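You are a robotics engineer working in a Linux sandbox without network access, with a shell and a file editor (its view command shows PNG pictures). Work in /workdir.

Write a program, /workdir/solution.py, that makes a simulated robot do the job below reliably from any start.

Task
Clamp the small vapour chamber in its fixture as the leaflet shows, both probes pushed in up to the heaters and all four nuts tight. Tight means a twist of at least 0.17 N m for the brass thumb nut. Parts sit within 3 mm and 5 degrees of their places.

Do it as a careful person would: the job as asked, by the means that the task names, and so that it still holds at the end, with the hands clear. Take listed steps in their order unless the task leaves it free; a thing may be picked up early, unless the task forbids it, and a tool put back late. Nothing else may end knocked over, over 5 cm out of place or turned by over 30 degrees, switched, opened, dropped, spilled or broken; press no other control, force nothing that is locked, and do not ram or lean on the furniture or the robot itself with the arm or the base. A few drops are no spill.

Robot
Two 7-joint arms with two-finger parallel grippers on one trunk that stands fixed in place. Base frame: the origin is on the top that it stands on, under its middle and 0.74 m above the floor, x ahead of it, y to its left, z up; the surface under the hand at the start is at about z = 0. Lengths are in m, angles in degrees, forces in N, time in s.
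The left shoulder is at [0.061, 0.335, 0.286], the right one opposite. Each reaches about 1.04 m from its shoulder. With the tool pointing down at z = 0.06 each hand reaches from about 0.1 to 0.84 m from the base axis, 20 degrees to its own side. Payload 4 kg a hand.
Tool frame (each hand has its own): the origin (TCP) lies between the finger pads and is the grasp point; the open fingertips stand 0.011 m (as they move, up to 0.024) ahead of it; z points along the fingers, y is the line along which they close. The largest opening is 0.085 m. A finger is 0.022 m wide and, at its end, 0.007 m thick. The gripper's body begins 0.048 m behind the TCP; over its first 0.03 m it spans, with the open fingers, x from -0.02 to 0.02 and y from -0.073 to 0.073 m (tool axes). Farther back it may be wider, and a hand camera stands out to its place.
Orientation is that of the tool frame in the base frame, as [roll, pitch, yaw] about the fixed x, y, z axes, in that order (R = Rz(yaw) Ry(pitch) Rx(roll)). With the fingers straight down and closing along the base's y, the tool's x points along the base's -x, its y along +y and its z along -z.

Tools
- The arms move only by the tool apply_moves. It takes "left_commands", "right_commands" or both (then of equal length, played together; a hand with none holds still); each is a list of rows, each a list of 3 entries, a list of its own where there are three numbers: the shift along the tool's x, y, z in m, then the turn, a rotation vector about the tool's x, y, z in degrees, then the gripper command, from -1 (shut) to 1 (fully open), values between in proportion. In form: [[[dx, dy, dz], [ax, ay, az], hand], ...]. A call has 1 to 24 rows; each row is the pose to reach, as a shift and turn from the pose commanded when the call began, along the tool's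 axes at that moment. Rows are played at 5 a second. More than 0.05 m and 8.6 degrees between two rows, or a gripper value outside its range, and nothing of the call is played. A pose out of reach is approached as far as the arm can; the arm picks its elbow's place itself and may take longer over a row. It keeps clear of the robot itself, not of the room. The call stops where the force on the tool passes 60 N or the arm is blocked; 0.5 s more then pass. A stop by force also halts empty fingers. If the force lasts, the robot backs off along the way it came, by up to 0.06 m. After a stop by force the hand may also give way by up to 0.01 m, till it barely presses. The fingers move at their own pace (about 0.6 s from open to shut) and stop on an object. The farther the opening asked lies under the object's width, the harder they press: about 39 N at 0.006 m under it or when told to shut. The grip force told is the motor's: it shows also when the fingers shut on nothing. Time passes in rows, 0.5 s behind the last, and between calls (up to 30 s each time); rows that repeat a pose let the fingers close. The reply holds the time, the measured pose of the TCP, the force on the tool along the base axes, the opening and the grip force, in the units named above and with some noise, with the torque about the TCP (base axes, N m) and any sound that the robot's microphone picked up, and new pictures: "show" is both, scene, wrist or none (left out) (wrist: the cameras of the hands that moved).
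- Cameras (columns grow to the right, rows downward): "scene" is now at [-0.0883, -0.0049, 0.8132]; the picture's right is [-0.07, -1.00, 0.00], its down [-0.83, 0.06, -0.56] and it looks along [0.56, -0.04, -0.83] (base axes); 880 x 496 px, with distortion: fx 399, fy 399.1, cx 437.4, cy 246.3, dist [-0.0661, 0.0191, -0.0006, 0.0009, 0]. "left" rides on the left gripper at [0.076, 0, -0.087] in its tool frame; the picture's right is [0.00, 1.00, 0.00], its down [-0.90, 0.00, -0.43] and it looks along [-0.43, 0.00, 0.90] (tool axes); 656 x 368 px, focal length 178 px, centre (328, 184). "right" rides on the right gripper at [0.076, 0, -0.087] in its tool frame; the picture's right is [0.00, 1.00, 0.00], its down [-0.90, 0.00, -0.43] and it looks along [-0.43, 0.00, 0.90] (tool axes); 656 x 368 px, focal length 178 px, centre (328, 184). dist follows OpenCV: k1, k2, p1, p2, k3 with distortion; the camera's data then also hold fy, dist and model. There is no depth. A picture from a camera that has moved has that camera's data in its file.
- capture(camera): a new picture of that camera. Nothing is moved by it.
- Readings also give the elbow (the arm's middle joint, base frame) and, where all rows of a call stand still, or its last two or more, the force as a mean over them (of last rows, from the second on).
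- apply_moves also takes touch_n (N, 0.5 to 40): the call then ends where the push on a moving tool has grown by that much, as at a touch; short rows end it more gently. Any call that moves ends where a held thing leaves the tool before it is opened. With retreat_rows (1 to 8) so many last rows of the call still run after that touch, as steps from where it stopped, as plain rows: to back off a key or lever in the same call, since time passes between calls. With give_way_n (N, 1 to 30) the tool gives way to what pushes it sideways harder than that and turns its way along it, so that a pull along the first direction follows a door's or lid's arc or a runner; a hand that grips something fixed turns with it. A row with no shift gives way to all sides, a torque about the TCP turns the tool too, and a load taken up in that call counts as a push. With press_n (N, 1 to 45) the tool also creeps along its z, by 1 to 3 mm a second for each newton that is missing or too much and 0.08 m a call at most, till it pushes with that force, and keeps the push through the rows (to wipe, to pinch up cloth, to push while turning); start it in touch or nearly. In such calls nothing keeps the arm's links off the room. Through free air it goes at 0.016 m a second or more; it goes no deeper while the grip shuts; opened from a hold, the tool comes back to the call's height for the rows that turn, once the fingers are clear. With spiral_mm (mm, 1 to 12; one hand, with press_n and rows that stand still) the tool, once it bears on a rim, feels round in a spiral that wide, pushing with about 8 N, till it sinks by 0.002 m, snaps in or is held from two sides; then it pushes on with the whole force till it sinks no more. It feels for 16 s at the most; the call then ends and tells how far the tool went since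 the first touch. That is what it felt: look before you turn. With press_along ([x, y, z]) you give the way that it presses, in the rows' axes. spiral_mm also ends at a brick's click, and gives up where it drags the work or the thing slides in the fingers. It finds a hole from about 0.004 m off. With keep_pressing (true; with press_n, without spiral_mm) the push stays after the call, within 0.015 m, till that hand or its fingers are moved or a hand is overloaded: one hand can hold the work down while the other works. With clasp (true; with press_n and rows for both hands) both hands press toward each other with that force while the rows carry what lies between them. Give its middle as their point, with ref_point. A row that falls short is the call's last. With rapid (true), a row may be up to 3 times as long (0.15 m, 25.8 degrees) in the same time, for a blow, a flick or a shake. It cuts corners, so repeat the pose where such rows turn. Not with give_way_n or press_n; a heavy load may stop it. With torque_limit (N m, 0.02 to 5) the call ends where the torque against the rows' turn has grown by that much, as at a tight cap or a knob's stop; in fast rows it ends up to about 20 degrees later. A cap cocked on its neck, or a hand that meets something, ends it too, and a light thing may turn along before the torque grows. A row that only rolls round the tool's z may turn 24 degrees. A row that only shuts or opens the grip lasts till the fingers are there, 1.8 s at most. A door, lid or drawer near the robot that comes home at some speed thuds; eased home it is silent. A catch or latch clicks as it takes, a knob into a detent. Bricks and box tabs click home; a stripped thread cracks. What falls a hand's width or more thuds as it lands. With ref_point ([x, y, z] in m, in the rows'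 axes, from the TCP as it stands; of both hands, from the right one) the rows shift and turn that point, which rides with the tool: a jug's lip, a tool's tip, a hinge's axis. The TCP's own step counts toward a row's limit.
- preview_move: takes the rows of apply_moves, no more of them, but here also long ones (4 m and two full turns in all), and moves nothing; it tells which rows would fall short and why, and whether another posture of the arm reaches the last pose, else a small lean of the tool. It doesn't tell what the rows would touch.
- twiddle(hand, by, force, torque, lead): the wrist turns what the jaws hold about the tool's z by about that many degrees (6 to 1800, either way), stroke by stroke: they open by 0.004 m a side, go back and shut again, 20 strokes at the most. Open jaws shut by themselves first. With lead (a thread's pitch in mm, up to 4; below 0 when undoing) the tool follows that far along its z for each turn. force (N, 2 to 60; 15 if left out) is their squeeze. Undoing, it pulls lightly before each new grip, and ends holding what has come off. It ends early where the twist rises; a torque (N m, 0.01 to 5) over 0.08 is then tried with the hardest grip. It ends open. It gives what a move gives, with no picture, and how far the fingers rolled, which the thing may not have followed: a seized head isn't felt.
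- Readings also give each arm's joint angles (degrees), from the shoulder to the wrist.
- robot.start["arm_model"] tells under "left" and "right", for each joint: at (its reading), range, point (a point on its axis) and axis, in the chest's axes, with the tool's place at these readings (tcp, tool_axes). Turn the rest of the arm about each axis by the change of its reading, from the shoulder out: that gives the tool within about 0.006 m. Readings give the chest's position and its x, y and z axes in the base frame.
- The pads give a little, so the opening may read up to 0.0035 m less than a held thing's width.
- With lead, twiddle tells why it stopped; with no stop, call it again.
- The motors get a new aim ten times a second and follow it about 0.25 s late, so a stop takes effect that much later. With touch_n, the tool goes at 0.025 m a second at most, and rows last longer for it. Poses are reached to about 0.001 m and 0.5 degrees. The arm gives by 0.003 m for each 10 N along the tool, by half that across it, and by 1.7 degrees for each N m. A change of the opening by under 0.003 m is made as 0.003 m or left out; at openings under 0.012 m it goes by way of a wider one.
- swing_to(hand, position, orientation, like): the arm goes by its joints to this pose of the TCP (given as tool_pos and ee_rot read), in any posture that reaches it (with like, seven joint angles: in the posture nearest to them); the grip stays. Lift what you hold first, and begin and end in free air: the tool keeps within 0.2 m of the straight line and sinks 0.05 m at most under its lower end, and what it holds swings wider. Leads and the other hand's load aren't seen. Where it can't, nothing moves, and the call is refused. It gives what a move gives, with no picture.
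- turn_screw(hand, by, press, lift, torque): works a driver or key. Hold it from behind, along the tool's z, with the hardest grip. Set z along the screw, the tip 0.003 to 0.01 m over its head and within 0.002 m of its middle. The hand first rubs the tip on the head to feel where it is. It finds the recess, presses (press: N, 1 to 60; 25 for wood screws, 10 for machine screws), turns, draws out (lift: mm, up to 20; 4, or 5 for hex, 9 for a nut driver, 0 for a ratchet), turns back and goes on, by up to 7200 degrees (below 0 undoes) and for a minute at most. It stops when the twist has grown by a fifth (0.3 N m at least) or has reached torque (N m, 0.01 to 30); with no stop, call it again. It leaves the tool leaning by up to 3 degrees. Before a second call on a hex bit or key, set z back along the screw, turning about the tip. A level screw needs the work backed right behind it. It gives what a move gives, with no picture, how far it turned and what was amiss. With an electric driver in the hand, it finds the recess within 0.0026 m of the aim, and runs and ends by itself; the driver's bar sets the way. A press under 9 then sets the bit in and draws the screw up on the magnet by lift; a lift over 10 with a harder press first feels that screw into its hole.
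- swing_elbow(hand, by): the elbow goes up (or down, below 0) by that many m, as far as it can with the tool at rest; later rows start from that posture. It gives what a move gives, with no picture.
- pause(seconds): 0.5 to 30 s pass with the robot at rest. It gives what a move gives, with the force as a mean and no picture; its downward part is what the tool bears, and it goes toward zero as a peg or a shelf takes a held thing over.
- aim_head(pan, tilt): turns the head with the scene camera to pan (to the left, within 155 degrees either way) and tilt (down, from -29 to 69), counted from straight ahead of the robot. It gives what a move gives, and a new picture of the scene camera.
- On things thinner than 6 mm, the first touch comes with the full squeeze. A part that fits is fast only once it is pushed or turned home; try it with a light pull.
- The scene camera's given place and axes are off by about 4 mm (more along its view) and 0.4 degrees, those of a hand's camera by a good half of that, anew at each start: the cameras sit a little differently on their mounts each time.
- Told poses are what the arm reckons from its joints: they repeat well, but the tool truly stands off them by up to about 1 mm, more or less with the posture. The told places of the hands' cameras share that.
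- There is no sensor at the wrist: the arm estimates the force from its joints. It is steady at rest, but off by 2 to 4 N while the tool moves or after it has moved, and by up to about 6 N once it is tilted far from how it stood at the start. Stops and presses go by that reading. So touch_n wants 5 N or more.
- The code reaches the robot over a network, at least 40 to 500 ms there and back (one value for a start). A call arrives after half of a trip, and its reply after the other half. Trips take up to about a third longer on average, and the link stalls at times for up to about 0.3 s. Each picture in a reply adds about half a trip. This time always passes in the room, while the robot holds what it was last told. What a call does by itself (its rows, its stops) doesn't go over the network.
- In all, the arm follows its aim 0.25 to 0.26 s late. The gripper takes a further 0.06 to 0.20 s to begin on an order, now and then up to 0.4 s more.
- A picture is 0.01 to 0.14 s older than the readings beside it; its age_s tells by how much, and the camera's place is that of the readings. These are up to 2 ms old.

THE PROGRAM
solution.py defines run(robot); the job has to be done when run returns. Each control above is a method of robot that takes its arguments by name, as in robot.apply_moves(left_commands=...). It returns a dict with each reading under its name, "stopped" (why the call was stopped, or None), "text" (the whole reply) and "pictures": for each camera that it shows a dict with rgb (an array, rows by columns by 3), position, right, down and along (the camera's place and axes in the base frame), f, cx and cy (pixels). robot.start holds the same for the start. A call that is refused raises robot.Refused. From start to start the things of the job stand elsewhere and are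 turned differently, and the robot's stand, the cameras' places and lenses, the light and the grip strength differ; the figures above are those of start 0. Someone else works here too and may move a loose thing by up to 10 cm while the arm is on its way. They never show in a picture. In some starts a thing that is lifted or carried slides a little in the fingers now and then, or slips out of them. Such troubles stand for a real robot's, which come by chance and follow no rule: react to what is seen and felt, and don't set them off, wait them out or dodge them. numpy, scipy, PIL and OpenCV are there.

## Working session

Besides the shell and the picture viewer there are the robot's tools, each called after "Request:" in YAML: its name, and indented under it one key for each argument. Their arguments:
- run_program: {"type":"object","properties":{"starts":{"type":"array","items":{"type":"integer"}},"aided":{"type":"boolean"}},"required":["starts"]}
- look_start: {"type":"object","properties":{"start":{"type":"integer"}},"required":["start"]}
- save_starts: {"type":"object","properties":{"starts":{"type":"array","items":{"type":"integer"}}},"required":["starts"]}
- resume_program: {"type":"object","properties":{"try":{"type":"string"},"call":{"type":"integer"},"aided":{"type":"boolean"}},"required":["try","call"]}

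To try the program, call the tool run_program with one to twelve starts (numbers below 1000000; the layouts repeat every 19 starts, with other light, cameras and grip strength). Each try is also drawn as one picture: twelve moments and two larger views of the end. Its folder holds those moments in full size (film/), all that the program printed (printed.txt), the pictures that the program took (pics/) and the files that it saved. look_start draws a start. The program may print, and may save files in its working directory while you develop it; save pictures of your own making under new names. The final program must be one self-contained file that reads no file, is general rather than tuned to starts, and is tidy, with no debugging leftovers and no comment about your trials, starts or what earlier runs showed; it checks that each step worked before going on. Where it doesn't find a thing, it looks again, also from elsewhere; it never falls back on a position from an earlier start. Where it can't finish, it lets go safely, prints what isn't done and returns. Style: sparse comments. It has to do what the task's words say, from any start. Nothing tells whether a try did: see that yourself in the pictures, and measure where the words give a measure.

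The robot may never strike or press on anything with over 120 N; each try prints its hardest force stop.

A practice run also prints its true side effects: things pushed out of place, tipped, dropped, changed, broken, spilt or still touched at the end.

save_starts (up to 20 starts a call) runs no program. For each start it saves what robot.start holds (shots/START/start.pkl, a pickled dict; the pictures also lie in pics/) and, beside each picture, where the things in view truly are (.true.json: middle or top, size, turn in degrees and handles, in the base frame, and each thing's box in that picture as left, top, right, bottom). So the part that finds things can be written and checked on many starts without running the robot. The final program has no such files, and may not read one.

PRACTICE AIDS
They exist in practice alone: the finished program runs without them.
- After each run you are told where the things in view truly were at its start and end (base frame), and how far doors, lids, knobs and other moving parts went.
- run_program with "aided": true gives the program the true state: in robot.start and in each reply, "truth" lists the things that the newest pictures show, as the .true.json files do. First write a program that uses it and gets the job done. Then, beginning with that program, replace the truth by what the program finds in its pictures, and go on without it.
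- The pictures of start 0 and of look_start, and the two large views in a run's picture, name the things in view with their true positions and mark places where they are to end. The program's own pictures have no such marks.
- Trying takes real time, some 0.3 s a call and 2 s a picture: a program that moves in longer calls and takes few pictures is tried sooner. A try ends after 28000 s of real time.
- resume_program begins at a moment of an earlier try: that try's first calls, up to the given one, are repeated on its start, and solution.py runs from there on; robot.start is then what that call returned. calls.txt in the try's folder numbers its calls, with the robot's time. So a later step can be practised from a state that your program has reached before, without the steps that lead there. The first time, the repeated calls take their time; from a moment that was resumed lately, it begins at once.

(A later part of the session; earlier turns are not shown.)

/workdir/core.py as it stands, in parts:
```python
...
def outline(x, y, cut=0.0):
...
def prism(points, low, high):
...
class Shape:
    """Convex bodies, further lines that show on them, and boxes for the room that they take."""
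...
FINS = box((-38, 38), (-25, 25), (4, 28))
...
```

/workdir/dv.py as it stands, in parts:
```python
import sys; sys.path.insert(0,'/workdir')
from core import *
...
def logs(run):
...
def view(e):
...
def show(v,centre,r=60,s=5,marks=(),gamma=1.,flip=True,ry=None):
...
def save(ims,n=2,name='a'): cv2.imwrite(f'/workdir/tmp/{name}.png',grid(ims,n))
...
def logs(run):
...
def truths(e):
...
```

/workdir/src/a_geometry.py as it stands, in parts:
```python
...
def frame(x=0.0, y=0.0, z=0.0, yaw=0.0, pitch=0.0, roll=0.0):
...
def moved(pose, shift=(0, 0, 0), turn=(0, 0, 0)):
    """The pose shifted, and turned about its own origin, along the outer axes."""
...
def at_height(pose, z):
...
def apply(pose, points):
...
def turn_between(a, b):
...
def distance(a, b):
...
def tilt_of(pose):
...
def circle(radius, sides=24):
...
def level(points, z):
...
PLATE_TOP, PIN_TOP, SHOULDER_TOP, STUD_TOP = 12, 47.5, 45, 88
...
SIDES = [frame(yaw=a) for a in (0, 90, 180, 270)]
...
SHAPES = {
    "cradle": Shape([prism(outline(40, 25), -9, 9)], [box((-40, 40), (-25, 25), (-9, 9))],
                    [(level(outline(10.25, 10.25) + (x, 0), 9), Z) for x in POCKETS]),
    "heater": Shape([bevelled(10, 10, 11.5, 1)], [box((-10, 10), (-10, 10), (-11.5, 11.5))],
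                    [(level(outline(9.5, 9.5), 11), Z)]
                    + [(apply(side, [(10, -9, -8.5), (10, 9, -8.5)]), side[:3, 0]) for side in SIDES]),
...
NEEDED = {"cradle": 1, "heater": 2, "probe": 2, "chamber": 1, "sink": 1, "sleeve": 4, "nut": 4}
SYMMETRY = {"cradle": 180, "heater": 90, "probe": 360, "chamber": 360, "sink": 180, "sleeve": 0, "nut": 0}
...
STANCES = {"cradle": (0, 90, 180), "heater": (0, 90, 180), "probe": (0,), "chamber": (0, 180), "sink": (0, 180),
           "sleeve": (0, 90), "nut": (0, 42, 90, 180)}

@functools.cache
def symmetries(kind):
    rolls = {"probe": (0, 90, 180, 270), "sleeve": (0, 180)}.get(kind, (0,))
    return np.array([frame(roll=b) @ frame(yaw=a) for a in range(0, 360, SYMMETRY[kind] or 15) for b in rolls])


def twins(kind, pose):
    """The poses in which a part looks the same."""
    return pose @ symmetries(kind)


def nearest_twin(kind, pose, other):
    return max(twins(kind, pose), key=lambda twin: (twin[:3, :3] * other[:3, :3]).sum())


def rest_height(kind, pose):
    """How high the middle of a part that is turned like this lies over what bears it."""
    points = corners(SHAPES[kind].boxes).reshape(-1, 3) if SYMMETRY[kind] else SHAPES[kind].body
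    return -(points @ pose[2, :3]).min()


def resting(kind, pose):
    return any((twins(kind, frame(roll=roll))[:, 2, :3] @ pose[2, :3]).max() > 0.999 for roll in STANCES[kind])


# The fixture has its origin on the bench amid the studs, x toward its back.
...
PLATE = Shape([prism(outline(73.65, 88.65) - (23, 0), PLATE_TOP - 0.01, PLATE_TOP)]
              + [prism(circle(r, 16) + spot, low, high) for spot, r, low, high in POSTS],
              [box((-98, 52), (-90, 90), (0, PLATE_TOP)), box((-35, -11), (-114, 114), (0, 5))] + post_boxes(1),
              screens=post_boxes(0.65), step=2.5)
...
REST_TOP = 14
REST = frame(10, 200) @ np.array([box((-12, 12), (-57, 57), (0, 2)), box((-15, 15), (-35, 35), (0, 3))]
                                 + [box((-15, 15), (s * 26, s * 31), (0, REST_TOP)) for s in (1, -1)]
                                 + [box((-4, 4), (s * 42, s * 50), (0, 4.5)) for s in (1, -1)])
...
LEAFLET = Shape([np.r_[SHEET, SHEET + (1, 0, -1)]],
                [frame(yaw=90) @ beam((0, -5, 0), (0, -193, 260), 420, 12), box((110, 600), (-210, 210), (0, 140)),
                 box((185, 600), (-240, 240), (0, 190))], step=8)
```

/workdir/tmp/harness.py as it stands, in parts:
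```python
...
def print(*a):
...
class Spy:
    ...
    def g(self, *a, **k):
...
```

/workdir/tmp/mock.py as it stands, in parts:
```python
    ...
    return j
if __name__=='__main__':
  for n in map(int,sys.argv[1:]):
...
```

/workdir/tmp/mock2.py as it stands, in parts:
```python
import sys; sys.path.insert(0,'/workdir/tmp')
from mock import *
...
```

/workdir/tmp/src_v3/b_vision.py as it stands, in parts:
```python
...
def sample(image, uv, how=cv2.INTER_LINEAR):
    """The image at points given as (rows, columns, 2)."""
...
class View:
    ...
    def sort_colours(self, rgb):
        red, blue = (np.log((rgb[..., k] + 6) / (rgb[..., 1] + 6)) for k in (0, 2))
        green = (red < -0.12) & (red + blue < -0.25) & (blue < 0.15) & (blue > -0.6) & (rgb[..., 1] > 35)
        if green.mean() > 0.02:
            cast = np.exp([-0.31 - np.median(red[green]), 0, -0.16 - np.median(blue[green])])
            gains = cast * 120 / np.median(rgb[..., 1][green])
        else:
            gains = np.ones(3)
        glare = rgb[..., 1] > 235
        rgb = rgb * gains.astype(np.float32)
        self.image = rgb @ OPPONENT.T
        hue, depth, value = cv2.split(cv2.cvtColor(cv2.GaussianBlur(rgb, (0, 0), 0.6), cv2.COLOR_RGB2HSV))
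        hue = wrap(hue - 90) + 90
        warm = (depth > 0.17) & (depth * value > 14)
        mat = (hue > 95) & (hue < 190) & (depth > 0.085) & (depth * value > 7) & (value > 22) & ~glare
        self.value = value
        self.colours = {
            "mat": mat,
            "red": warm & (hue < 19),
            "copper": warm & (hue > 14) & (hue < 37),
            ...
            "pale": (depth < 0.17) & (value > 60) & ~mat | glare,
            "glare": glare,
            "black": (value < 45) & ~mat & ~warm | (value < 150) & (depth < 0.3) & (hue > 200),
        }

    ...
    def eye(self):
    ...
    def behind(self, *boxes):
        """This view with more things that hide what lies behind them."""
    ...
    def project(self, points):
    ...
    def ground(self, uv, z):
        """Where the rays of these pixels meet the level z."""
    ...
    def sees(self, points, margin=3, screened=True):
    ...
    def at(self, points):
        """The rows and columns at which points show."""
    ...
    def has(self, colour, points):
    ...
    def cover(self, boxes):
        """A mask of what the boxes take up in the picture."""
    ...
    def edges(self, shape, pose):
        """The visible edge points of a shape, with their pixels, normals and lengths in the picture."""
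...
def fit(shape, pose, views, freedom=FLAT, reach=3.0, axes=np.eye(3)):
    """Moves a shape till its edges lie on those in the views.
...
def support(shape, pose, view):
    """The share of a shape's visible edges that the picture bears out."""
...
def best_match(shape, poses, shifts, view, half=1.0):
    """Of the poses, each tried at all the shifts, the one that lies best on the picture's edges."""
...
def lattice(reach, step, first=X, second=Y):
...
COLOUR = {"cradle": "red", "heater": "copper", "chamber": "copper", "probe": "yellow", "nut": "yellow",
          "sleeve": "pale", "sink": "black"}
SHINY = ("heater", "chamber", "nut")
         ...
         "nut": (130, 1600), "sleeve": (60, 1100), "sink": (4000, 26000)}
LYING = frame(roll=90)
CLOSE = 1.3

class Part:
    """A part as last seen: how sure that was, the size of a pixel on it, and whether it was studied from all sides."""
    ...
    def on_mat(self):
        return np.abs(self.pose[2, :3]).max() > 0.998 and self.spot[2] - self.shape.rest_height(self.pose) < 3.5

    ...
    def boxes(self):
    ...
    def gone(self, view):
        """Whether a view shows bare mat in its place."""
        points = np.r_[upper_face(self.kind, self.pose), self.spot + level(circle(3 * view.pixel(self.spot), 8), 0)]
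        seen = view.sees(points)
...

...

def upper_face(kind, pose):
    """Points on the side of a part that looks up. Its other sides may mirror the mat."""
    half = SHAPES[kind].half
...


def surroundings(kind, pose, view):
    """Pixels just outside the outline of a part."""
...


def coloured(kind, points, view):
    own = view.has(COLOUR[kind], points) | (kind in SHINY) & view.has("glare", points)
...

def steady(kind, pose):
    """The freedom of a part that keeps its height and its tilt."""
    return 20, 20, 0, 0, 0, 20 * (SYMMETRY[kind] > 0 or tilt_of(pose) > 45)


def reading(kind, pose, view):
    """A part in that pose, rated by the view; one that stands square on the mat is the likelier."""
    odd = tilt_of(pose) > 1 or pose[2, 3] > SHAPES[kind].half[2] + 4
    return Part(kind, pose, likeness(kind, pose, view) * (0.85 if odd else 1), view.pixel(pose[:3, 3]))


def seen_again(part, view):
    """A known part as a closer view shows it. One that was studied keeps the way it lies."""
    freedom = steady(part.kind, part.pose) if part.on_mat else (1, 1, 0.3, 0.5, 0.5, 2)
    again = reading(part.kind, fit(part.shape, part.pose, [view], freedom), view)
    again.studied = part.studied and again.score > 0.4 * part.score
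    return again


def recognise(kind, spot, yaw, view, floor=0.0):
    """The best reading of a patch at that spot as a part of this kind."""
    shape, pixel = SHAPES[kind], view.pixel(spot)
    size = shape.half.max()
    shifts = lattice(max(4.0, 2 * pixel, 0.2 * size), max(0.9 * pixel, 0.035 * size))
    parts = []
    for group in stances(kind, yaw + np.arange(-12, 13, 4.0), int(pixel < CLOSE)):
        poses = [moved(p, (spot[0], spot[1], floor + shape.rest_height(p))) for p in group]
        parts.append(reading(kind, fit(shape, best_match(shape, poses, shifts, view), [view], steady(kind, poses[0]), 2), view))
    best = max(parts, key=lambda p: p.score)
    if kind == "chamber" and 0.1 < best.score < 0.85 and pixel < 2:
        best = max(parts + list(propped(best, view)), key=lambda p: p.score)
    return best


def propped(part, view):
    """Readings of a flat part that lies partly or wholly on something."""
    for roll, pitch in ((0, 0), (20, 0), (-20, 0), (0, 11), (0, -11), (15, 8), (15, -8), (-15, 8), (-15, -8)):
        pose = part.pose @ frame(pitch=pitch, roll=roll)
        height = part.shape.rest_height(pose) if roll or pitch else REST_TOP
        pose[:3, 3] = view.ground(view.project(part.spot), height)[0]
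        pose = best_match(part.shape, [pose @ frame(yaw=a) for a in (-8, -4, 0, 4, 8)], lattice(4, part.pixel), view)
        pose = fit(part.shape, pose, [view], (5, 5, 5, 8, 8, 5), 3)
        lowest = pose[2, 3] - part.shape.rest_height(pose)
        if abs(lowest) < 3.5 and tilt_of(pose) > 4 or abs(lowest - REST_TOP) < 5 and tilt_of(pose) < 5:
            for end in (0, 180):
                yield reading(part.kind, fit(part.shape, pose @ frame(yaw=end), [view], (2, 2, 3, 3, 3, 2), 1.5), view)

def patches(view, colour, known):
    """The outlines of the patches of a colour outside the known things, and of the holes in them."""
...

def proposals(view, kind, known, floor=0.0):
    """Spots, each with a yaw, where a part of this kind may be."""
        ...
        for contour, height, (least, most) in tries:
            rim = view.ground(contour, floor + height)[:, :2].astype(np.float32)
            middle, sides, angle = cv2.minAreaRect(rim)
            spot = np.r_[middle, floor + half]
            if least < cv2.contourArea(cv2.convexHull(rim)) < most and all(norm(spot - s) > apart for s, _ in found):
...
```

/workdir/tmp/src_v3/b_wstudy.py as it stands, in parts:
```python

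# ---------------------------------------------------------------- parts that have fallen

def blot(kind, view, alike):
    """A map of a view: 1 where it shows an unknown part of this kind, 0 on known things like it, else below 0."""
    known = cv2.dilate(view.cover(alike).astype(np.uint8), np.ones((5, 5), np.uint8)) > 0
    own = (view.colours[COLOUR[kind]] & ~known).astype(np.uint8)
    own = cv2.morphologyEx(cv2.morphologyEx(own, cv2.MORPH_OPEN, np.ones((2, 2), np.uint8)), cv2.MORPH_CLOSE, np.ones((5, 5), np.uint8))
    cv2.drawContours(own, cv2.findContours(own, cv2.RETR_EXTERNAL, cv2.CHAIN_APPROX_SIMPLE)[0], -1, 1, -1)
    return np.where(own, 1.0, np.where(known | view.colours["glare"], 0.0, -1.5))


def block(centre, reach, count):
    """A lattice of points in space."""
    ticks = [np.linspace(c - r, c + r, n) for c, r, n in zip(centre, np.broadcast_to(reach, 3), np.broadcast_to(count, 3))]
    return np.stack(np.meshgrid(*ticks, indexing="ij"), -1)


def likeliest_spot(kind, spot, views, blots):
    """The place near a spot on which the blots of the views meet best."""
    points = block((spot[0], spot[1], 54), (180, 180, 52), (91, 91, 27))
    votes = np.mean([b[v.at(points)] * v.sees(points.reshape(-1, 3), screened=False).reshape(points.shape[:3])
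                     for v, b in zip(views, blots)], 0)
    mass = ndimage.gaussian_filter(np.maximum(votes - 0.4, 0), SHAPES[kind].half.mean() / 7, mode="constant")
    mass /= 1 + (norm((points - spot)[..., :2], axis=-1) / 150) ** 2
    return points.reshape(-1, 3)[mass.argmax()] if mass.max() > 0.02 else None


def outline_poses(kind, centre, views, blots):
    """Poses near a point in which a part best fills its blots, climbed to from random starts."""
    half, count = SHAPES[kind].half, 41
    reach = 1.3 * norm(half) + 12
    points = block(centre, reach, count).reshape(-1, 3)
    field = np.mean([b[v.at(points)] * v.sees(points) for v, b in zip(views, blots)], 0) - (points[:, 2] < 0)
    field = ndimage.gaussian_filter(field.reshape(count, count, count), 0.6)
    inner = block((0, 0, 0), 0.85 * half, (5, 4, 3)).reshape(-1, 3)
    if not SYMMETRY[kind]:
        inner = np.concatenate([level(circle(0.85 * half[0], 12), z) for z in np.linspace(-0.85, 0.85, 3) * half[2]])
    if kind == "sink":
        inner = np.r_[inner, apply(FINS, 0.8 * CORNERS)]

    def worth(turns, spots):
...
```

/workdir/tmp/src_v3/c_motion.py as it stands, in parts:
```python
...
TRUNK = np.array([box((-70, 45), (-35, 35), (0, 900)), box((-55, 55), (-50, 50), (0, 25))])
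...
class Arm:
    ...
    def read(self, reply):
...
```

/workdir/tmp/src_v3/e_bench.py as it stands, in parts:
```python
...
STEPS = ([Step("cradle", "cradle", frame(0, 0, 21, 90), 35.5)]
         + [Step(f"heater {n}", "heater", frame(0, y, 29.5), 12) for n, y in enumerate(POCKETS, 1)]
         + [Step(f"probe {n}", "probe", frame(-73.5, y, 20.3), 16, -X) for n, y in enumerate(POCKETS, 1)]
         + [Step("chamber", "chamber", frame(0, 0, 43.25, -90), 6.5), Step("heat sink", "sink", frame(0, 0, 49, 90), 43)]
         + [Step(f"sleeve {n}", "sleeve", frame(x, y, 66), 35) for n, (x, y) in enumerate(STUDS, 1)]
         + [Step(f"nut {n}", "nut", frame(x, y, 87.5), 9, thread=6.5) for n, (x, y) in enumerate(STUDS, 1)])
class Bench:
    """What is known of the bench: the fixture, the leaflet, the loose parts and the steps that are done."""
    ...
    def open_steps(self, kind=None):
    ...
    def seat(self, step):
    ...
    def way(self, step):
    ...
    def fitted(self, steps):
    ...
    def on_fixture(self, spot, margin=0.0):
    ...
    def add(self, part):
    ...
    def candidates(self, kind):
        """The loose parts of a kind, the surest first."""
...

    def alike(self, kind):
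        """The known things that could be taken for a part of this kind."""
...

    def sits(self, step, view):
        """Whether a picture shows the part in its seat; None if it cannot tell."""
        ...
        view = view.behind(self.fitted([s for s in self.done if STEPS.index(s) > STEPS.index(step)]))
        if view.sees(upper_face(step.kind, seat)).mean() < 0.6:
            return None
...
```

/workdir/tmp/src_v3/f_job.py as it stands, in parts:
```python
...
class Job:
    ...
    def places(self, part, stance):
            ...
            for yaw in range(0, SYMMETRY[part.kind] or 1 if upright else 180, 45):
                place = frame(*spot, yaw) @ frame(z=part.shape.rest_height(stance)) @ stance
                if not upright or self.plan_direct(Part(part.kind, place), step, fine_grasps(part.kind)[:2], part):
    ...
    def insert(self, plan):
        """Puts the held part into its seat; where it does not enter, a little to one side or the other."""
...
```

```bash
cd /workdir && python3 - <<'E'
p='src/b_vision.py'; s=open(p).read()
s=s.replace('''            "glare": glare,
''','''            "glare": glare,
            "gleam": glare | (value > 190) & (hue < 68) & (depth > 0.08),
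''')
s=s.replace('''LYING = frame(roll=90)
CLOSE''','''CLOSE''')
s=s.replace("return np.abs(self.pose[2, :3]).max() > 0.998 and self.spot[2] - self.shape.rest_height(self.pose) < 3.5",
            "return resting(self.kind, self.pose) and self.spot[2] - rest_height(self.kind, self.pose) < 3.5")
s=s.replace("np.r_[upper_face(self.kind, self.pose), self.spot","np.r_[upper_face(self.kind, self.pose)[0], self.spot")
a=s.index('def upper_face'); b=s.index('def surroundings')
s=s[:a]+'''@functools.cache
def skin(kind):
    """Points on the faces of a part, their normals, and which of them are white."""
    body = SHAPES[kind].boxes[0]
    if SYMMETRY[kind]:
        faces = [(lattice(0.7, 0.35, *np.delete(np.eye(3), k, 0)) + s * np.eye(3)[k], s * np.eye(3)[k]) for k in range(3) for s in (1, -1)]
    else:
        faces = [(level(circle(0.76, 16), s), s * Z) for s in (1, -1)]
        faces += [(0.95 * out + np.outer(np.linspace(-0.75, 0.75, 5), Z), out) for out in level(circle(1), 0)]
    faces = [(apply(body, points), normal) for points, normal in faces]
    if kind == "heater":
        faces += [(apply(side, [(10, y, -10) for y in range(-7, 8, 2)]), side[:3, 0]) for side in SIDES]
    points = np.concatenate([points for points, _ in faces])
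    normals = np.concatenate([np.tile(normal, (len(points), 1)) for points, normal in faces])
    return points, normals, (points[:, 2] < -9) & (kind == "heater")


def upper_face(kind, pose):
    """The points on a part that look up, and which of them are white. Its other sides may mirror the mat."""
    points, normals, white = skin(kind)
    up = normals @ pose[2, :3]
    return apply(pose, points[up > 0.85 * up.max()]), white[up > 0.85 * up.max()]


'''+s[b:]
a=s.index('def coloured'); b=s.index('def steady')
s=s[:a]+'''def coloured(kind, pose, view):
    """How well the colours on top of a part agree with the view, where they show."""
    points, white = upper_face(kind, pose)
    seen, own = view.sees(points), view.has(COLOUR[kind], points) | (kind in SHINY) & view.has("gleam", points)
    shares = [min(1.0, (fits & seen)[which].sum() / (0.75 * max(seen[which].sum(), 0.5 * which.sum())))
              for which, fits in ((~white, own), (white, view.has("pale", points) & ~view.has("gleam", points) | view.has("glare", points)))
              if which.any()]
    return shares[0] * (0.3 + 0.7 * shares[-1] if len(shares) > 1 else 1)


def marks(kind, pose, view):
    """Tells like parts apart by their bore, and the chamber's ends by its label and tube."""
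    if kind == "chamber":
        label = min(1.0, 2 * view.has("pale", apply(pose, lattice(1, 0.5, 9 * X, 2.5 * Y) + (0, -16, 2))).mean())
        tube = apply(pose, [(x, 12, 0) for x in range(44, 54, 2)])
        return 0.4 + 0.4 * (label if pose[2, 2] > 0 else 0.3) + 0.2 * (1 - view.has("mat", tube).mean())
    if kind in ("cradle", "sink") or tilt_of(pose) > 30:
        return 1.0
    spots = pose[:3, 3] + level(np.r_[[(0, 0)], circle(5.8, 8)], SHAPES[kind].half[2])
    light = sample(view.value, view.project(spots)[None])[0]
    bore = np.clip((1 - light[0] / (np.median(light[1:]) + 1)) / 0.25, 0, 1)
    return 1 - 0.5 * bore if SYMMETRY[kind] else 0.6 + 0.4 * bore


def shown(kind, pose, view):
    return view.sees(apply(pose, SHAPES[kind].body), 0).mean()


def likeness(kind, pose, view):
    """How well edges and colours in the view agree with such a part in that pose, from 0 to 1."""
    return np.sqrt(support(SHAPES[kind], pose, view) * shown(kind, pose, view)) * coloured(kind, pose, view) * marks(kind, pose, view)


def stances(kind, yaws):
    """The ways in which a part may be found, in groups of like poses."""
    turns = np.arange(0, 180, 12.0)
    if not SYMMETRY[kind]:
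        return [[frame()], [frame(yaw=a, roll=90) for a in turns]]
    if kind == "heater":
        return [[frame(yaw=a / 2) for a in turns]]
    return [[frame(yaw=a + end) for a in yaws] for end in ((0, 180) if SYMMETRY[kind] == 360 else (0,))]


'''+s[b:]
s=s.replace("SYMMETRY[kind] > 0 or tilt_of(pose) > 45)","SYMMETRY[kind] > 0 or tilt_of(pose) > 30)")
a=s.index('def reading'); b=s.index('def patches')
s=s[:a]+'''def reading(kind, pose, view):
    """A part in that pose, rated by the view. One that stands square and apart on the mat is the likelier."""
    around, pixel = surroundings(kind, pose, view), view.pixel(pose[:3, 3])
    apart = (1 - 0.8 * view.colours[COLOUR[kind]][around].mean()) * min(1.0, 0.5 + view.colours["mat"][around].mean())
    odd = tilt_of(pose) > 1 or pose[2, 3] > SHAPES[kind].half[2] + 4
    return Part(kind, pose, likeness(kind, pose, view) * apart * (1 if not odd else 0.85 if pixel < CLOSE else 0.5), pixel)


def seen_again(part, view):
    """A known part as a closer view shows it. One that was studied keeps the way it lies."""
    freedom = steady(part.kind, part.pose) if part.on_mat else (1, 1, 0, 0, 0, 1)
    again = reading(part.kind, fit(part.shape, part.pose, [view], freedom), view)
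    again.studied = part.studied and again.score > 0.4 * part.score
    return again


def recognise(kind, spot, yaw, view):
    """The best reading of a patch at that spot as a part of this kind."""
    shape, pixel = SHAPES[kind], view.pixel(spot)
    size = shape.half.max()
    shifts = lattice(max(4.0, 2 * pixel, 0.2 * size), max(0.9 * pixel, 0.035 * size))
    parts = []
    for group in stances(kind, yaw + np.arange(-12, 13, 4.0)):
        poses = [moved(p, (spot[0], spot[1], rest_height(kind, p))) for p in group]
        parts.append(reading(kind, fit(shape, best_match(shape, poses, shifts, view), [view], steady(kind, poses[0]), 2), view))
    best = max(parts, key=lambda p: p.score)
    if kind == "chamber" and 0.1 < best.score < 0.85 and pixel < 2:
        best = max(parts + list(propped(best, view)), key=lambda p: p.score)
    return best


def propped(part, view):
    """Readings of a flat part that lies partly or wholly on something."""
    for roll, pitch in ((0, 0), (20, 0), (-20, 0), (0, 11), (0, -11), (15, 8), (15, -8), (-15, 8), (-15, -8)):
        pose = part.pose @ frame(pitch=pitch, roll=roll)
        height = rest_height(part.kind, pose) if roll or pitch else REST_TOP
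        pose[:3, 3] = view.ground(view.project(part.spot), height)[0]
        pose = best_match(part.shape, [pose @ frame(yaw=a) for a in (-8, -4, 0, 4, 8)], lattice(4, part.pixel), view)
        pose = fit(part.shape, pose, [view], (5, 5, 5, 8, 8, 5), 3)
        lowest = pose[2, 3] - rest_height(part.kind, pose)
        if abs(lowest) < 3.5 and tilt_of(pose) > 4 or abs(lowest - REST_TOP) < 5 and tilt_of(pose) < 5:
            for end in (0, 180):
                yield reading(part.kind, fit(part.shape, pose @ frame(yaw=end), [view], (2, 2, 3, 3, 3, 2), 1.5), view)


'''+s[b:]
s=s.replace("def proposals(view, kind, known, floor=0.0):","def proposals(view, kind, known):").replace("floor + height","height").replace("floor + half","half")
open(p,'w').write(s)

open('src/b_wstudy.py','w').write('''

# ---------------------------------------------------------------- parts that have fallen

def blot(kind, view, known, mimics):
    """A map of a view: above 0 where it shows what may be an unknown part of this kind, below 0 where it does not.

    known are the boxes of all known things, mimics those of the things that may show the part's colour.
    """
    covered, doubtful = (cv2.dilate(view.cover(b).astype(np.uint8), np.ones((5, 5), np.uint8)) > 0 for b in (known, mimics))
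    own = view.colours[COLOUR[kind]] & ~(covered & view.colours["red"] & (kind != "cradle"))
    own = cv2.morphologyEx(own.astype(np.uint8), cv2.MORPH_OPEN, np.ones((2, 2), np.uint8))
    own = cv2.morphologyEx(own, cv2.MORPH_CLOSE, np.ones((5, 5), np.uint8))
    cv2.drawContours(own, cv2.findContours(own, cv2.RETR_EXTERNAL, cv2.CHAIN_APPROX_SIMPLE)[0], -1, 1, -1)
    return np.select([view.colours["mat"] & (own == 0), doubtful, own > 0, ~covered, view.colours["gleam"]], [-1.5, 0, 1, 0.7, 0], -0.6)


def block(centre, reach, count):
    """A lattice of points in space."""
    ticks = [np.linspace(c - r, c + r, n) for c, r, n in zip(centre, np.broadcast_to(reach, 3), np.broadcast_to(count, 3))]
    return np.stack(np.meshgrid(*ticks, indexing="ij"), -1)


def votes(points, views, blots):
    """What the blots of the views that see them say of points in space."""
    flat = points.reshape(-1, 3)
    seen = np.array([view.sees(flat) for view in views])
    said = np.array([b[view.at(flat)] for view, b in zip(views, blots)])
    return ((said * seen).sum(0) / np.maximum(seen.sum(0), 2)).reshape(points.shape[:-1])


def likely_spots(kind, spot, views, blots):
    """The places near a spot on which the blots of the views meet, the likeliest first."""
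    half = SHAPES[kind].half
    points = block((spot[0], spot[1], 54), (180, 180, 52), (91, 91, 27))
    mass = ndimage.gaussian_filter(np.clip(votes(points, views, blots) - 0.4, 0, 0.5), half.mean() / 7, mode="constant")
    mass /= 1 + (norm((points - spot)[..., :2], axis=-1) / 150) ** 2
    while mass.max() > 0.015:
        centre = points.reshape(-1, 3)[mass.argmax()]
        mass[norm(points - centre, axis=-1) < norm(half) + 8] = 0
        yield centre


def outline_poses(kind, centre, views, blots):
    """Poses near a point in which a part best fills its blots: some for each of its stances, and some at any tilt."""
    half, count = SHAPES[kind].half, 41
    reach = 1.3 * norm(half) + 12
    points = block(centre, reach, count)
    field = ndimage.gaussian_filter(votes(points, views, blots) - (points[..., 2] < 0), 0.6)
    inner = block((0, 0, 0), 0.85, (5, 4, 3)).reshape(-1, 3)
    if not SYMMETRY[kind]:
        inner = np.concatenate([level(circle(0.85, 12), z) for z in (-0.85, 0, 0.85)])
    inner = np.concatenate([apply(b, inner[::1 + 3 * n]) for n, b in enumerate(SHAPES[kind].boxes[:1 + (kind in ("sink", "nut"))])])

    def worth(turns, spots):
        cells = (np.einsum("nij,kj->ink", turns.as_matrix(), inner) + (spots - centre + reach).T[..., None]) * (count - 1) / (2 * reach)
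        return ndimage.map_coordinates(field, cells, order=1, cval=-1.5).mean(1)

    rng = np.random.default_rng(0)
    groups = [(Rotation.from_euler("xz", [(roll, a) for a in range(0, 360, 5)], degrees=True), Z, 5) for roll in STANCES[kind]]
    for turns, axes, wanted in groups + [(Rotation.random(500, rng), 1, 30)]:
        spots = centre + rng.normal(0, 2, (len(turns), 3))
        best = worth(turns, spots)
        for spread in np.geomspace(1, 0.1, 60):
            new_turns = Rotation.from_rotvec(rng.normal(0, 0.25 * spread, spots.shape) * axes) * turns
            new_spots = spots + rng.normal(0, 0.15 * half.max() * spread, spots.shape)
            scores = worth(new_turns, new_spots)
            better = scores > best
            turns[better], spots[better], best[better] = new_turns[better], new_spots[better], scores[better]
        poses = []
        for n in np.argsort(-best)[:150]:
            pose = moved(frame(*spots[n]), turn=turns[n].as_rotvec(degrees=True))
            if len(poses) < wanted and all(norm(turn_between(nearest_twin(kind, pose, p), p)) > 12 for p in poses):
                poses.append(pose)
        yield from poses


def examined(kind, pose, views, blots, floors):
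    """A part fitted to the views from that pose, and rated. One that rests on a floor is the likelier."""
    shape, square, prior = SHAPES[kind], resting(kind, pose), 0.85
    pose = fit(shape, pose, views, (4, 4, 4, 12 * (not square), 12 * (not square), 12))
    for height in np.add(floors, rest_height(kind, pose)):
        if square and abs(pose[2, 3] - height) < 3.5:
            pose, prior = fit(shape, at_height(pose, height), views, steady(kind, pose), 2), 1
    return Part(kind, nearest_twin(kind, pose, np.eye(4)), prior * rating(kind, pose, views, blots), studied=True)


def rating(kind, pose, views, blots):
    """How well several views agree with a part in that pose that fills its blots."""
    spills = [np.maximum(b[surroundings(kind, pose, view)], 0).mean() for view, b in zip(views, blots)]
    weights = np.sqrt([shown(kind, pose, view) for view in views])
    return sum(likeness(kind, pose, view) * (1 - spill) for view, spill in zip(views, spills)) / max(1.8, weights.sum())


def study(kind, spot, views, known, mimics, seats, floors):
    """Finds a part near a spot, however it lies, from several views. seats are poses that it may have slid into."""
    blots = [blot(kind, view, known, mimics) for view in views]
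    seated = [fit(SHAPES[kind], pose, views, (0.7, 0.7, 1, 1, 1, 1), 2) for pose in seats]
    parts = [Part(kind, pose, rating(kind, pose, views, blots), studied=True) for pose in seated]
    for centre in itertools.islice(likely_spots(kind, spot, views, blots), 4):
        parts += [examined(kind, pose, views, blots, floors) for pose in outline_poses(kind, centre, views, blots)]
        if max(part.score for part in parts) > 0.6:
            break
    return max(parts, key=lambda part: part.score, default=None)
''')

p='src/e_bench.py'; s=open(p).read()
a=s.index('    def alike'); b=s.index('    def sits')
s=s[:a]+'''    def study(self, kind, spot, views):
        """The part of this kind that the views show near a spot, apart from the things that are known."""
        parts = [p for other in NEEDED for p in self.candidates(other)[:len(self.open_steps(other)) - (other == kind)]
                 if p.score > 0.55 and (p.on_mat or other != kind)]
        mimics = [self.fitted(s for s in self.done if COLOUR[s.kind] == COLOUR[kind] or s.kind in SHINY),
                  self.fixture @ (PLATE.boxes if kind == "sleeve" else PLATE.screens), self.fixture @ REST,
                  self.leaflet @ LEAFLET.boxes[:1], TRUNK] + [p.boxes for p in parts]
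        known = mimics + [self.fitted(self.done), self.fixture @ PLATE.boxes]
        screens = self.fitted(self.done), self.fixture @ np.r_[PLATE.boxes[:1], PLATE.screens], self.leaflet @ LEAFLET.boxes[:1]
        seats = [moved(self.seat(step), out * self.way(step)) for step in self.open_steps(kind) for out in np.arange(0, step.depth, 2.5)]
        return study(kind, spot, [view.behind(*screens) for view in views], np.concatenate(known), np.concatenate(mimics),
                     seats * int(self.on_fixture(spot, 60)), self.fixture[2, 3] + np.array([0, PLATE_TOP]))

'''+s[b:]
s=s.replace("upper_face(step.kind, seat)).mean()","upper_face(step.kind, seat)[0]).mean()")
open(p,'w').write(s)

p='src/f_job.py'; s=open(p).read()
s=s.replace("part.shape.rest_height(stance)","rest_height(part.kind, stance)").replace("part.shape.rest_height(pose)","rest_height(kind, pose)")
open(p,'w').write(s)
E
cat > tmp/st.py <<'E'
"""re-run study on logged locate views: st.py RUN[:n,n] ..."""
import sys; sys.path.insert(0,"/workdir")
from dv import *
import time
def bench_of(e):
    b=Bench(e['fixture'],e['leaflet']); b.done=[s for s in STEPS if s.name in e['done']]; b.loose=[Part(*x) for x in e['loose']]; return b
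def cases(run):
    L=logs(run); out=[]
    for line in open(f'/workdir/runs/{run}/trace.txt'):
        w=line.split()
        if len(w)>3 and w[2]=='study':
            n=int(w[0]); es=[e for e in L if e['n']<=n][-3:]; es=[e for e in es if 'locate' in e['tag']]
            out.append([n,es,None,None])
        if len(w)>3 and w[2]=='locate':
            import re
            for c in out:
                if c[2] is None: c[2]=w[3]; c[3]=np.array(re.findall(r'-?[\d.]+',line.split('[')[1].split(']')[0]),float)
    return [c for c in out if c[2] and c[1] and all(e['file'] for e in c[1])]
def truth_of(es,kind,b):
    T={}
    for e in es:
        for n,P,t in truths(e):
            if n==kind: T[tuple(P[:3,3].round(-1))]=(P,t)
    return [(P,t) for P,t in T.values() if not any(s.kind==kind and norm(b.seat(s)[:3,3]-P[:3,3])<4 for s in b.done) and not any(p.kind==kind and p.score>.55 and p.on_mat and distance(p.pose,P)<6 for p in b.loose)]
def true_tilt(P): return np.degrees(np.arccos(np.clip(P[2,2],-1,1)))
def centre(part):
    return apply(part.pose,dict(probe=(24,0,0),chamber=(7,0,0),sink=(0,0,12)).get(part.kind,(0,0,0)))
if __name__=='__main__':
  ims=[]
  for a in sys.argv[1:]:
    run,_,ns=a.partition(':')
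    for n,es,kind,spot in cases(run):
        if ns and str(n) not in ns.split(','): continue
        b=bench_of(es[-1]); vs=[view(e) for e in es]; t0=time.time(); p=b.study(kind,spot,vs)
        T=truth_of(es,kind,b); T.sort(key=lambda x:norm(np.array(x[1]['centre'])*1e3-(p.spot if p else spot)))
        msg=f'{run} {n} {kind} '+(f's{p.score:.2f} F{apply(inv(b.fixture),p.spot).round()} tilt{true_tilt(p.pose):.0f}' if p else 'NONE')
        bad=True
        if T:
            t=T[0][1]; c=np.array(t['centre'])*1e3; msg+=f" | true F{apply(inv(b.fixture),c).round()} tilt{t['tilt']}"
            if p:
                dt=abs(true_tilt(p.pose)-t['tilt']); dt=min(dt,abs(180-true_tilt(p.pose)-t['tilt'])) if kind=='sleeve' else dt*(kind!='probe')
                msg+=f' err{norm(centre(p)-c):.1f}'; bad=norm(centre(p)-c)>3 or dt>8 or p.score<.3
        print(msg,f'{time.time()-t0:.0f}s','BAD'*bool(bad),flush=True)
        if ns:
            c=c if T else p.spot if p else spot; R=int(max(45,1.4*norm(SHAPES[kind].half)))
            ims+=[cv2.resize(show(v,c,R,max(1,220//R),[v.edges(p.shape,p.pose)[0]] if p else []),(400,400)) for v in vs]+[np.zeros((400,400,3),np.uint8)]*(3-len(vs))
  if ims: save(ims,3)
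E
sh build.sh; python3 tmp/st.py 016_start4 016_start18 016_start0
```

```text
016_start4 57 cradle s0.77 F[-150.   71.    9.] tilt180 | true F[-151.   71.    8.] tilt0 err0.8 2s BAD
016_start4 101 heater s0.80 F[108. 152.  12.] tilt0 | true F[107. 152.  11.] tilt0 err0.9 1s 
016_start4 171 heater s0.71 F[ 61. 124.   8.] tilt4 | true F[ 62. 125.   9.] tilt90 err2.1 1s BAD
016_start4 210 heater s0.56 F[96. 68. 10.] tilt90 | true F[96. 68.  9.] tilt90 err0.7 4s 
016_start4 219 heater s0.72 F[96. 68.  8.] tilt92 | true F[96. 68.  9.] tilt90 err1.1 2s 
016_start4 245 heater s0.76 F[87. 70. 10.] tilt90 | true F[87. 70.  9.] tilt90 err0.8 1s 
016_start4 254 heater s0.73 F[86. 69. 10.] tilt90 | true F[87. 70.  9.] tilt90 err1.7 1s 
016_start4 283 heater s0.71 F[88. 69. 10.] tilt90 | true F[88. 68.  9.] tilt90 err0.7 1s 
016_start4 335 heater s0.68 F[100.  58.   7.] tilt5 | true F[100.  58.   9.] tilt90 err2.2 1s BAD
016_start4 378 heater s0.66 F[98. 57.  8.] tilt4 | true F[98. 59.  9.] tilt90 err2.9 1s BAD
016_start4 388 heater s0.52 F[98. 57. 10.] tilt90 | true F[98. 59.  9.] tilt90 err2.6 4s 
016_start4 414 heater s0.67 F[98. 55.  8.] tilt1 | true F[98. 56.  9.] tilt90 err2.5 1s BAD
016_start18 79 heater s0.86 F[ 89. 196.  10.] tilt90 | true F[ 90. 198.   9.] tilt90 err1.5 1s 
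016_start18 88 heater s0.27 F[ 1. 22. 29.] tilt1 | true F[ 90. 198.   9.] tilt90 err197.6 4s BAD
016_start18 183 heater s0.66 F[-144.   -2.    7.] tilt0 | true F[-144.   -0.   10.] tilt90 err3.0 1s BAD
016_start18 234 heater s0.65 F[-142.   -4.   12.] tilt0 | true F[-141.   -1.   10.] tilt90 err3.3 1s BAD
016_start18 243 heater s0.62 F[-140.   -4.   11.] tilt0 | true F[-141.   -1.   10.] tilt90 err3.6 1s BAD
016_start18 263 heater s0.63 F[-141.   -5.    8.] tilt0 | true F[-141.   -4.   10.] tilt90 err1.8 1s BAD
016_start18 307 heater s0.66 F[-140.  -22.    7.] tilt0 | true F[-139.  -22.    9.] tilt90 err2.5 1s BAD
016_start18 316 heater s0.67 F[-141.  -23.    8.] tilt0 | true F[-139.  -22.    9.] tilt90 err2.5 1s BAD
016_start18 349 heater s0.65 F[-142.  -23.    8.] tilt7 | true F[-141.  -22.   10.] tilt90 err2.1 1s BAD
016_start0 208 sink s0.70 F[206. 277.   2.] tilt1 | true F[206. 278.  15.] tilt0 err1.8 2s 
016_start0 218 sink s0.72 F[206. 277.   2.] tilt1 | true F[206. 278.  15.] tilt0 err1.4 2s 
016_start0 228 sink s0.72 F[206. 277.   2.] tilt1 | true F[206. 278.  15.] tilt0 err1.4 2s 
016_start0 238 sink s0.69 F[206. 277.   2.] tilt0 | true F[206. 278.  15.] tilt0 err1.7 2s 
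016_start0 251 sink s0.73 F[206. 277.   2.] tilt1 | true F[206. 278.  15.] tilt0 err1.7 2s 
016_start0 349 sink s0.04 F[130.  19.  83.] tilt106 4s BAD
016_start0 358 sink s0.03 F[ 105. -164.   54.] tilt79 2s BAD
016_start0 456 sink s0.04 F[134. -37.  94.] tilt107 4s BAD
016_start0 549 sink s0.04 F[166. -36. 118.] tilt180 4s BAD
016_start0 558 sink s0.05 F[ 110. -180.   53.] tilt86 2s BAD
016_start0 652 sink s0.04 F[135. -55.  95.] tilt106 4s BAD
```

```bash
cd /workdir && cat > tmp/v2.py <<'E'
import sys,re; sys.path.insert(0,"/workdir"); sys.path.insert(0,"/workdir/tmp")
from st import *
import core
ims=[]
for run,N in (('016_start4',171),('016_start4',335),('016_start18',234),('016_start18',307)):
  for n,es,kind,spot in cases(run):
    if n!=N: continue
    b=bench_of(es[-1]); vs=[view(e) for e in es]; got=[]
    ex=core.examined
    def spy(kind,pose,views,blots,floors):
        p=ex(kind,pose,views,blots,floors); got.append((p,views,blots)); return p
    core.examined=spy; b.study(kind,spot,vs); core.examined=ex
    got.sort(key=lambda g:-g[0].score); print(run,n)
    ly=[g for g in got if abs(true_tilt(g[0].pose)-90)<1][:2]
    for p,views,blots in got[:1]+ly:
        print('  ',round(p.score,2),p.spot,round(true_tilt(p.pose)),'sup',np.round([support(p.shape,p.pose,v) for v in views],2),'col',np.round([coloured(kind,p.pose,v) for v in views],2),'marks',np.round([marks(kind,p.pose,v) for v in views],2),'spill',np.round([np.maximum(bb[surroundings(kind,p.pose,v)],0).mean() for v,bb in zip(views,blots)],2))
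    p=ly[0][0]; ims+=[show(v,p.spot,26,7,[v.edges(p.shape,p.pose)[0],upper_face(kind,p.pose)[0][upper_face(kind,p.pose)[1]]]) for v in vs]
save(ims,3)
L=logs('017_start6')
for ns in ((80,84),):
    vs=[view(at(L,n)) for n in ns]; P=[P for k,P,*_ in at(L,80)['loose'] if k=='sink'][0]
    for lo,hi in ((-4,4),(-2,4),(-4,2)):
        S=Shape([prism(outline(75,40),lo,hi)],SHAPES['sink'].boxes,screens=[FINS]); Q=fit(S,P,vs,(3,3,3,0,0,2)); print(lo,hi,Q[:3,3],at(L,80)['fixture'][2,3],[support(S,Q,v) for v in vs])
save([show(v,apply(Q,(60*s,0,0)),60,7,[v.edges(S,Q)[0][::3]],gamma=.6,ry=35) for v in vs for s in (1,-1)],2,'b')
E
python3 tmp/v2.py
```

```text
016_start4 171
   0.71 [430.68 133.99   8.71] 4 sup [0.72 0.61 0.81] col [1. 1. 1.] marks [0.99 0.99 0.98] spill [0. 0. 0.]
   0.61 [432.06 134.26  10.68] 90 sup [0.75 0.63 0.54] col [0.88 0.65 0.77] marks [1. 1. 1.] spill [0. 0. 0.]
   0.45 [431.66 134.32   9.78] 90 sup [0.79 0.69 0.78] col [0.65 0.53 0.65] marks [1. 1. 1.] spill [0. 0. 0.]
016_start4 335
   0.68 [470.01  68.51   7.85] 5 sup [0.72 0.57 0.76] col [1. 1. 1.] marks [0.93 1.   1.  ] spill [0.01 0.01 0.  ]
   0.44 [470.49  69.42  10.71] 90 sup [0.74 0.37 0.44] col [1.   0.42 0.3 ] marks [1. 1. 1.] spill [0. 0. 0.]
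   0.21 [470.66  68.51  10.71] 90 sup [0.44 0.4  0.61] col [0.3 0.3 0.3] marks [1. 1. 1.] spill [0. 0. 0.]
016_start18 234
   0.65 [228.16 -94.54  11.98] 0 sup [0.73 0.49 0.41] col [1. 1. 1.] marks [0.93 1.   1.  ] spill [0.  0.  0.3]
   0.58 [228.95 -93.4   10.48] 90 sup [0.79 0.54 0.29] col [1.  1.  0.3] marks [1. 1. 1.] spill [0.   0.   0.24]
   0.28 [230.57 -91.9   10.48] 90 sup [0.45 0.34 0.52] col [0.29 0.26 1.  ] marks [1. 1. 1.] spill [0.1  0.08 0.27]
016_start18 307
   0.66 [ 229.58 -112.49    7.97] 0 sup [0.66 0.69 0.53] col [1. 1. 1.] marks [0.96 1.   0.98] spill [0. 0. 0.]
   0.47 [ 230.5  -111.63   10.84] 90 sup [0.71 0.54 0.43] col [0.42 0.53 1.  ] marks [1. 1. 1.] spill [0. 0. 0.]
   0.46 [ 230.51 -111.63   10.84] 90 sup [0.71 0.53 0.42] col [0.42 0.53 1.  ] marks [1. 1. 1.] spill [0. 0. 0.]
-4 4 [429.13 362.37   3.14] -0.4194056728034994 [0.5202792110677168, 0.5681948696437713]
-2 4 [430.02 367.98   3.12] -0.4194056728034994 [0.45925618162875126, 0.5978490433758941]
-4 2 [429.31 363.1    3.38] -0.4194056728034994 [0.4462820146822366, 0.33978496337042174]
```

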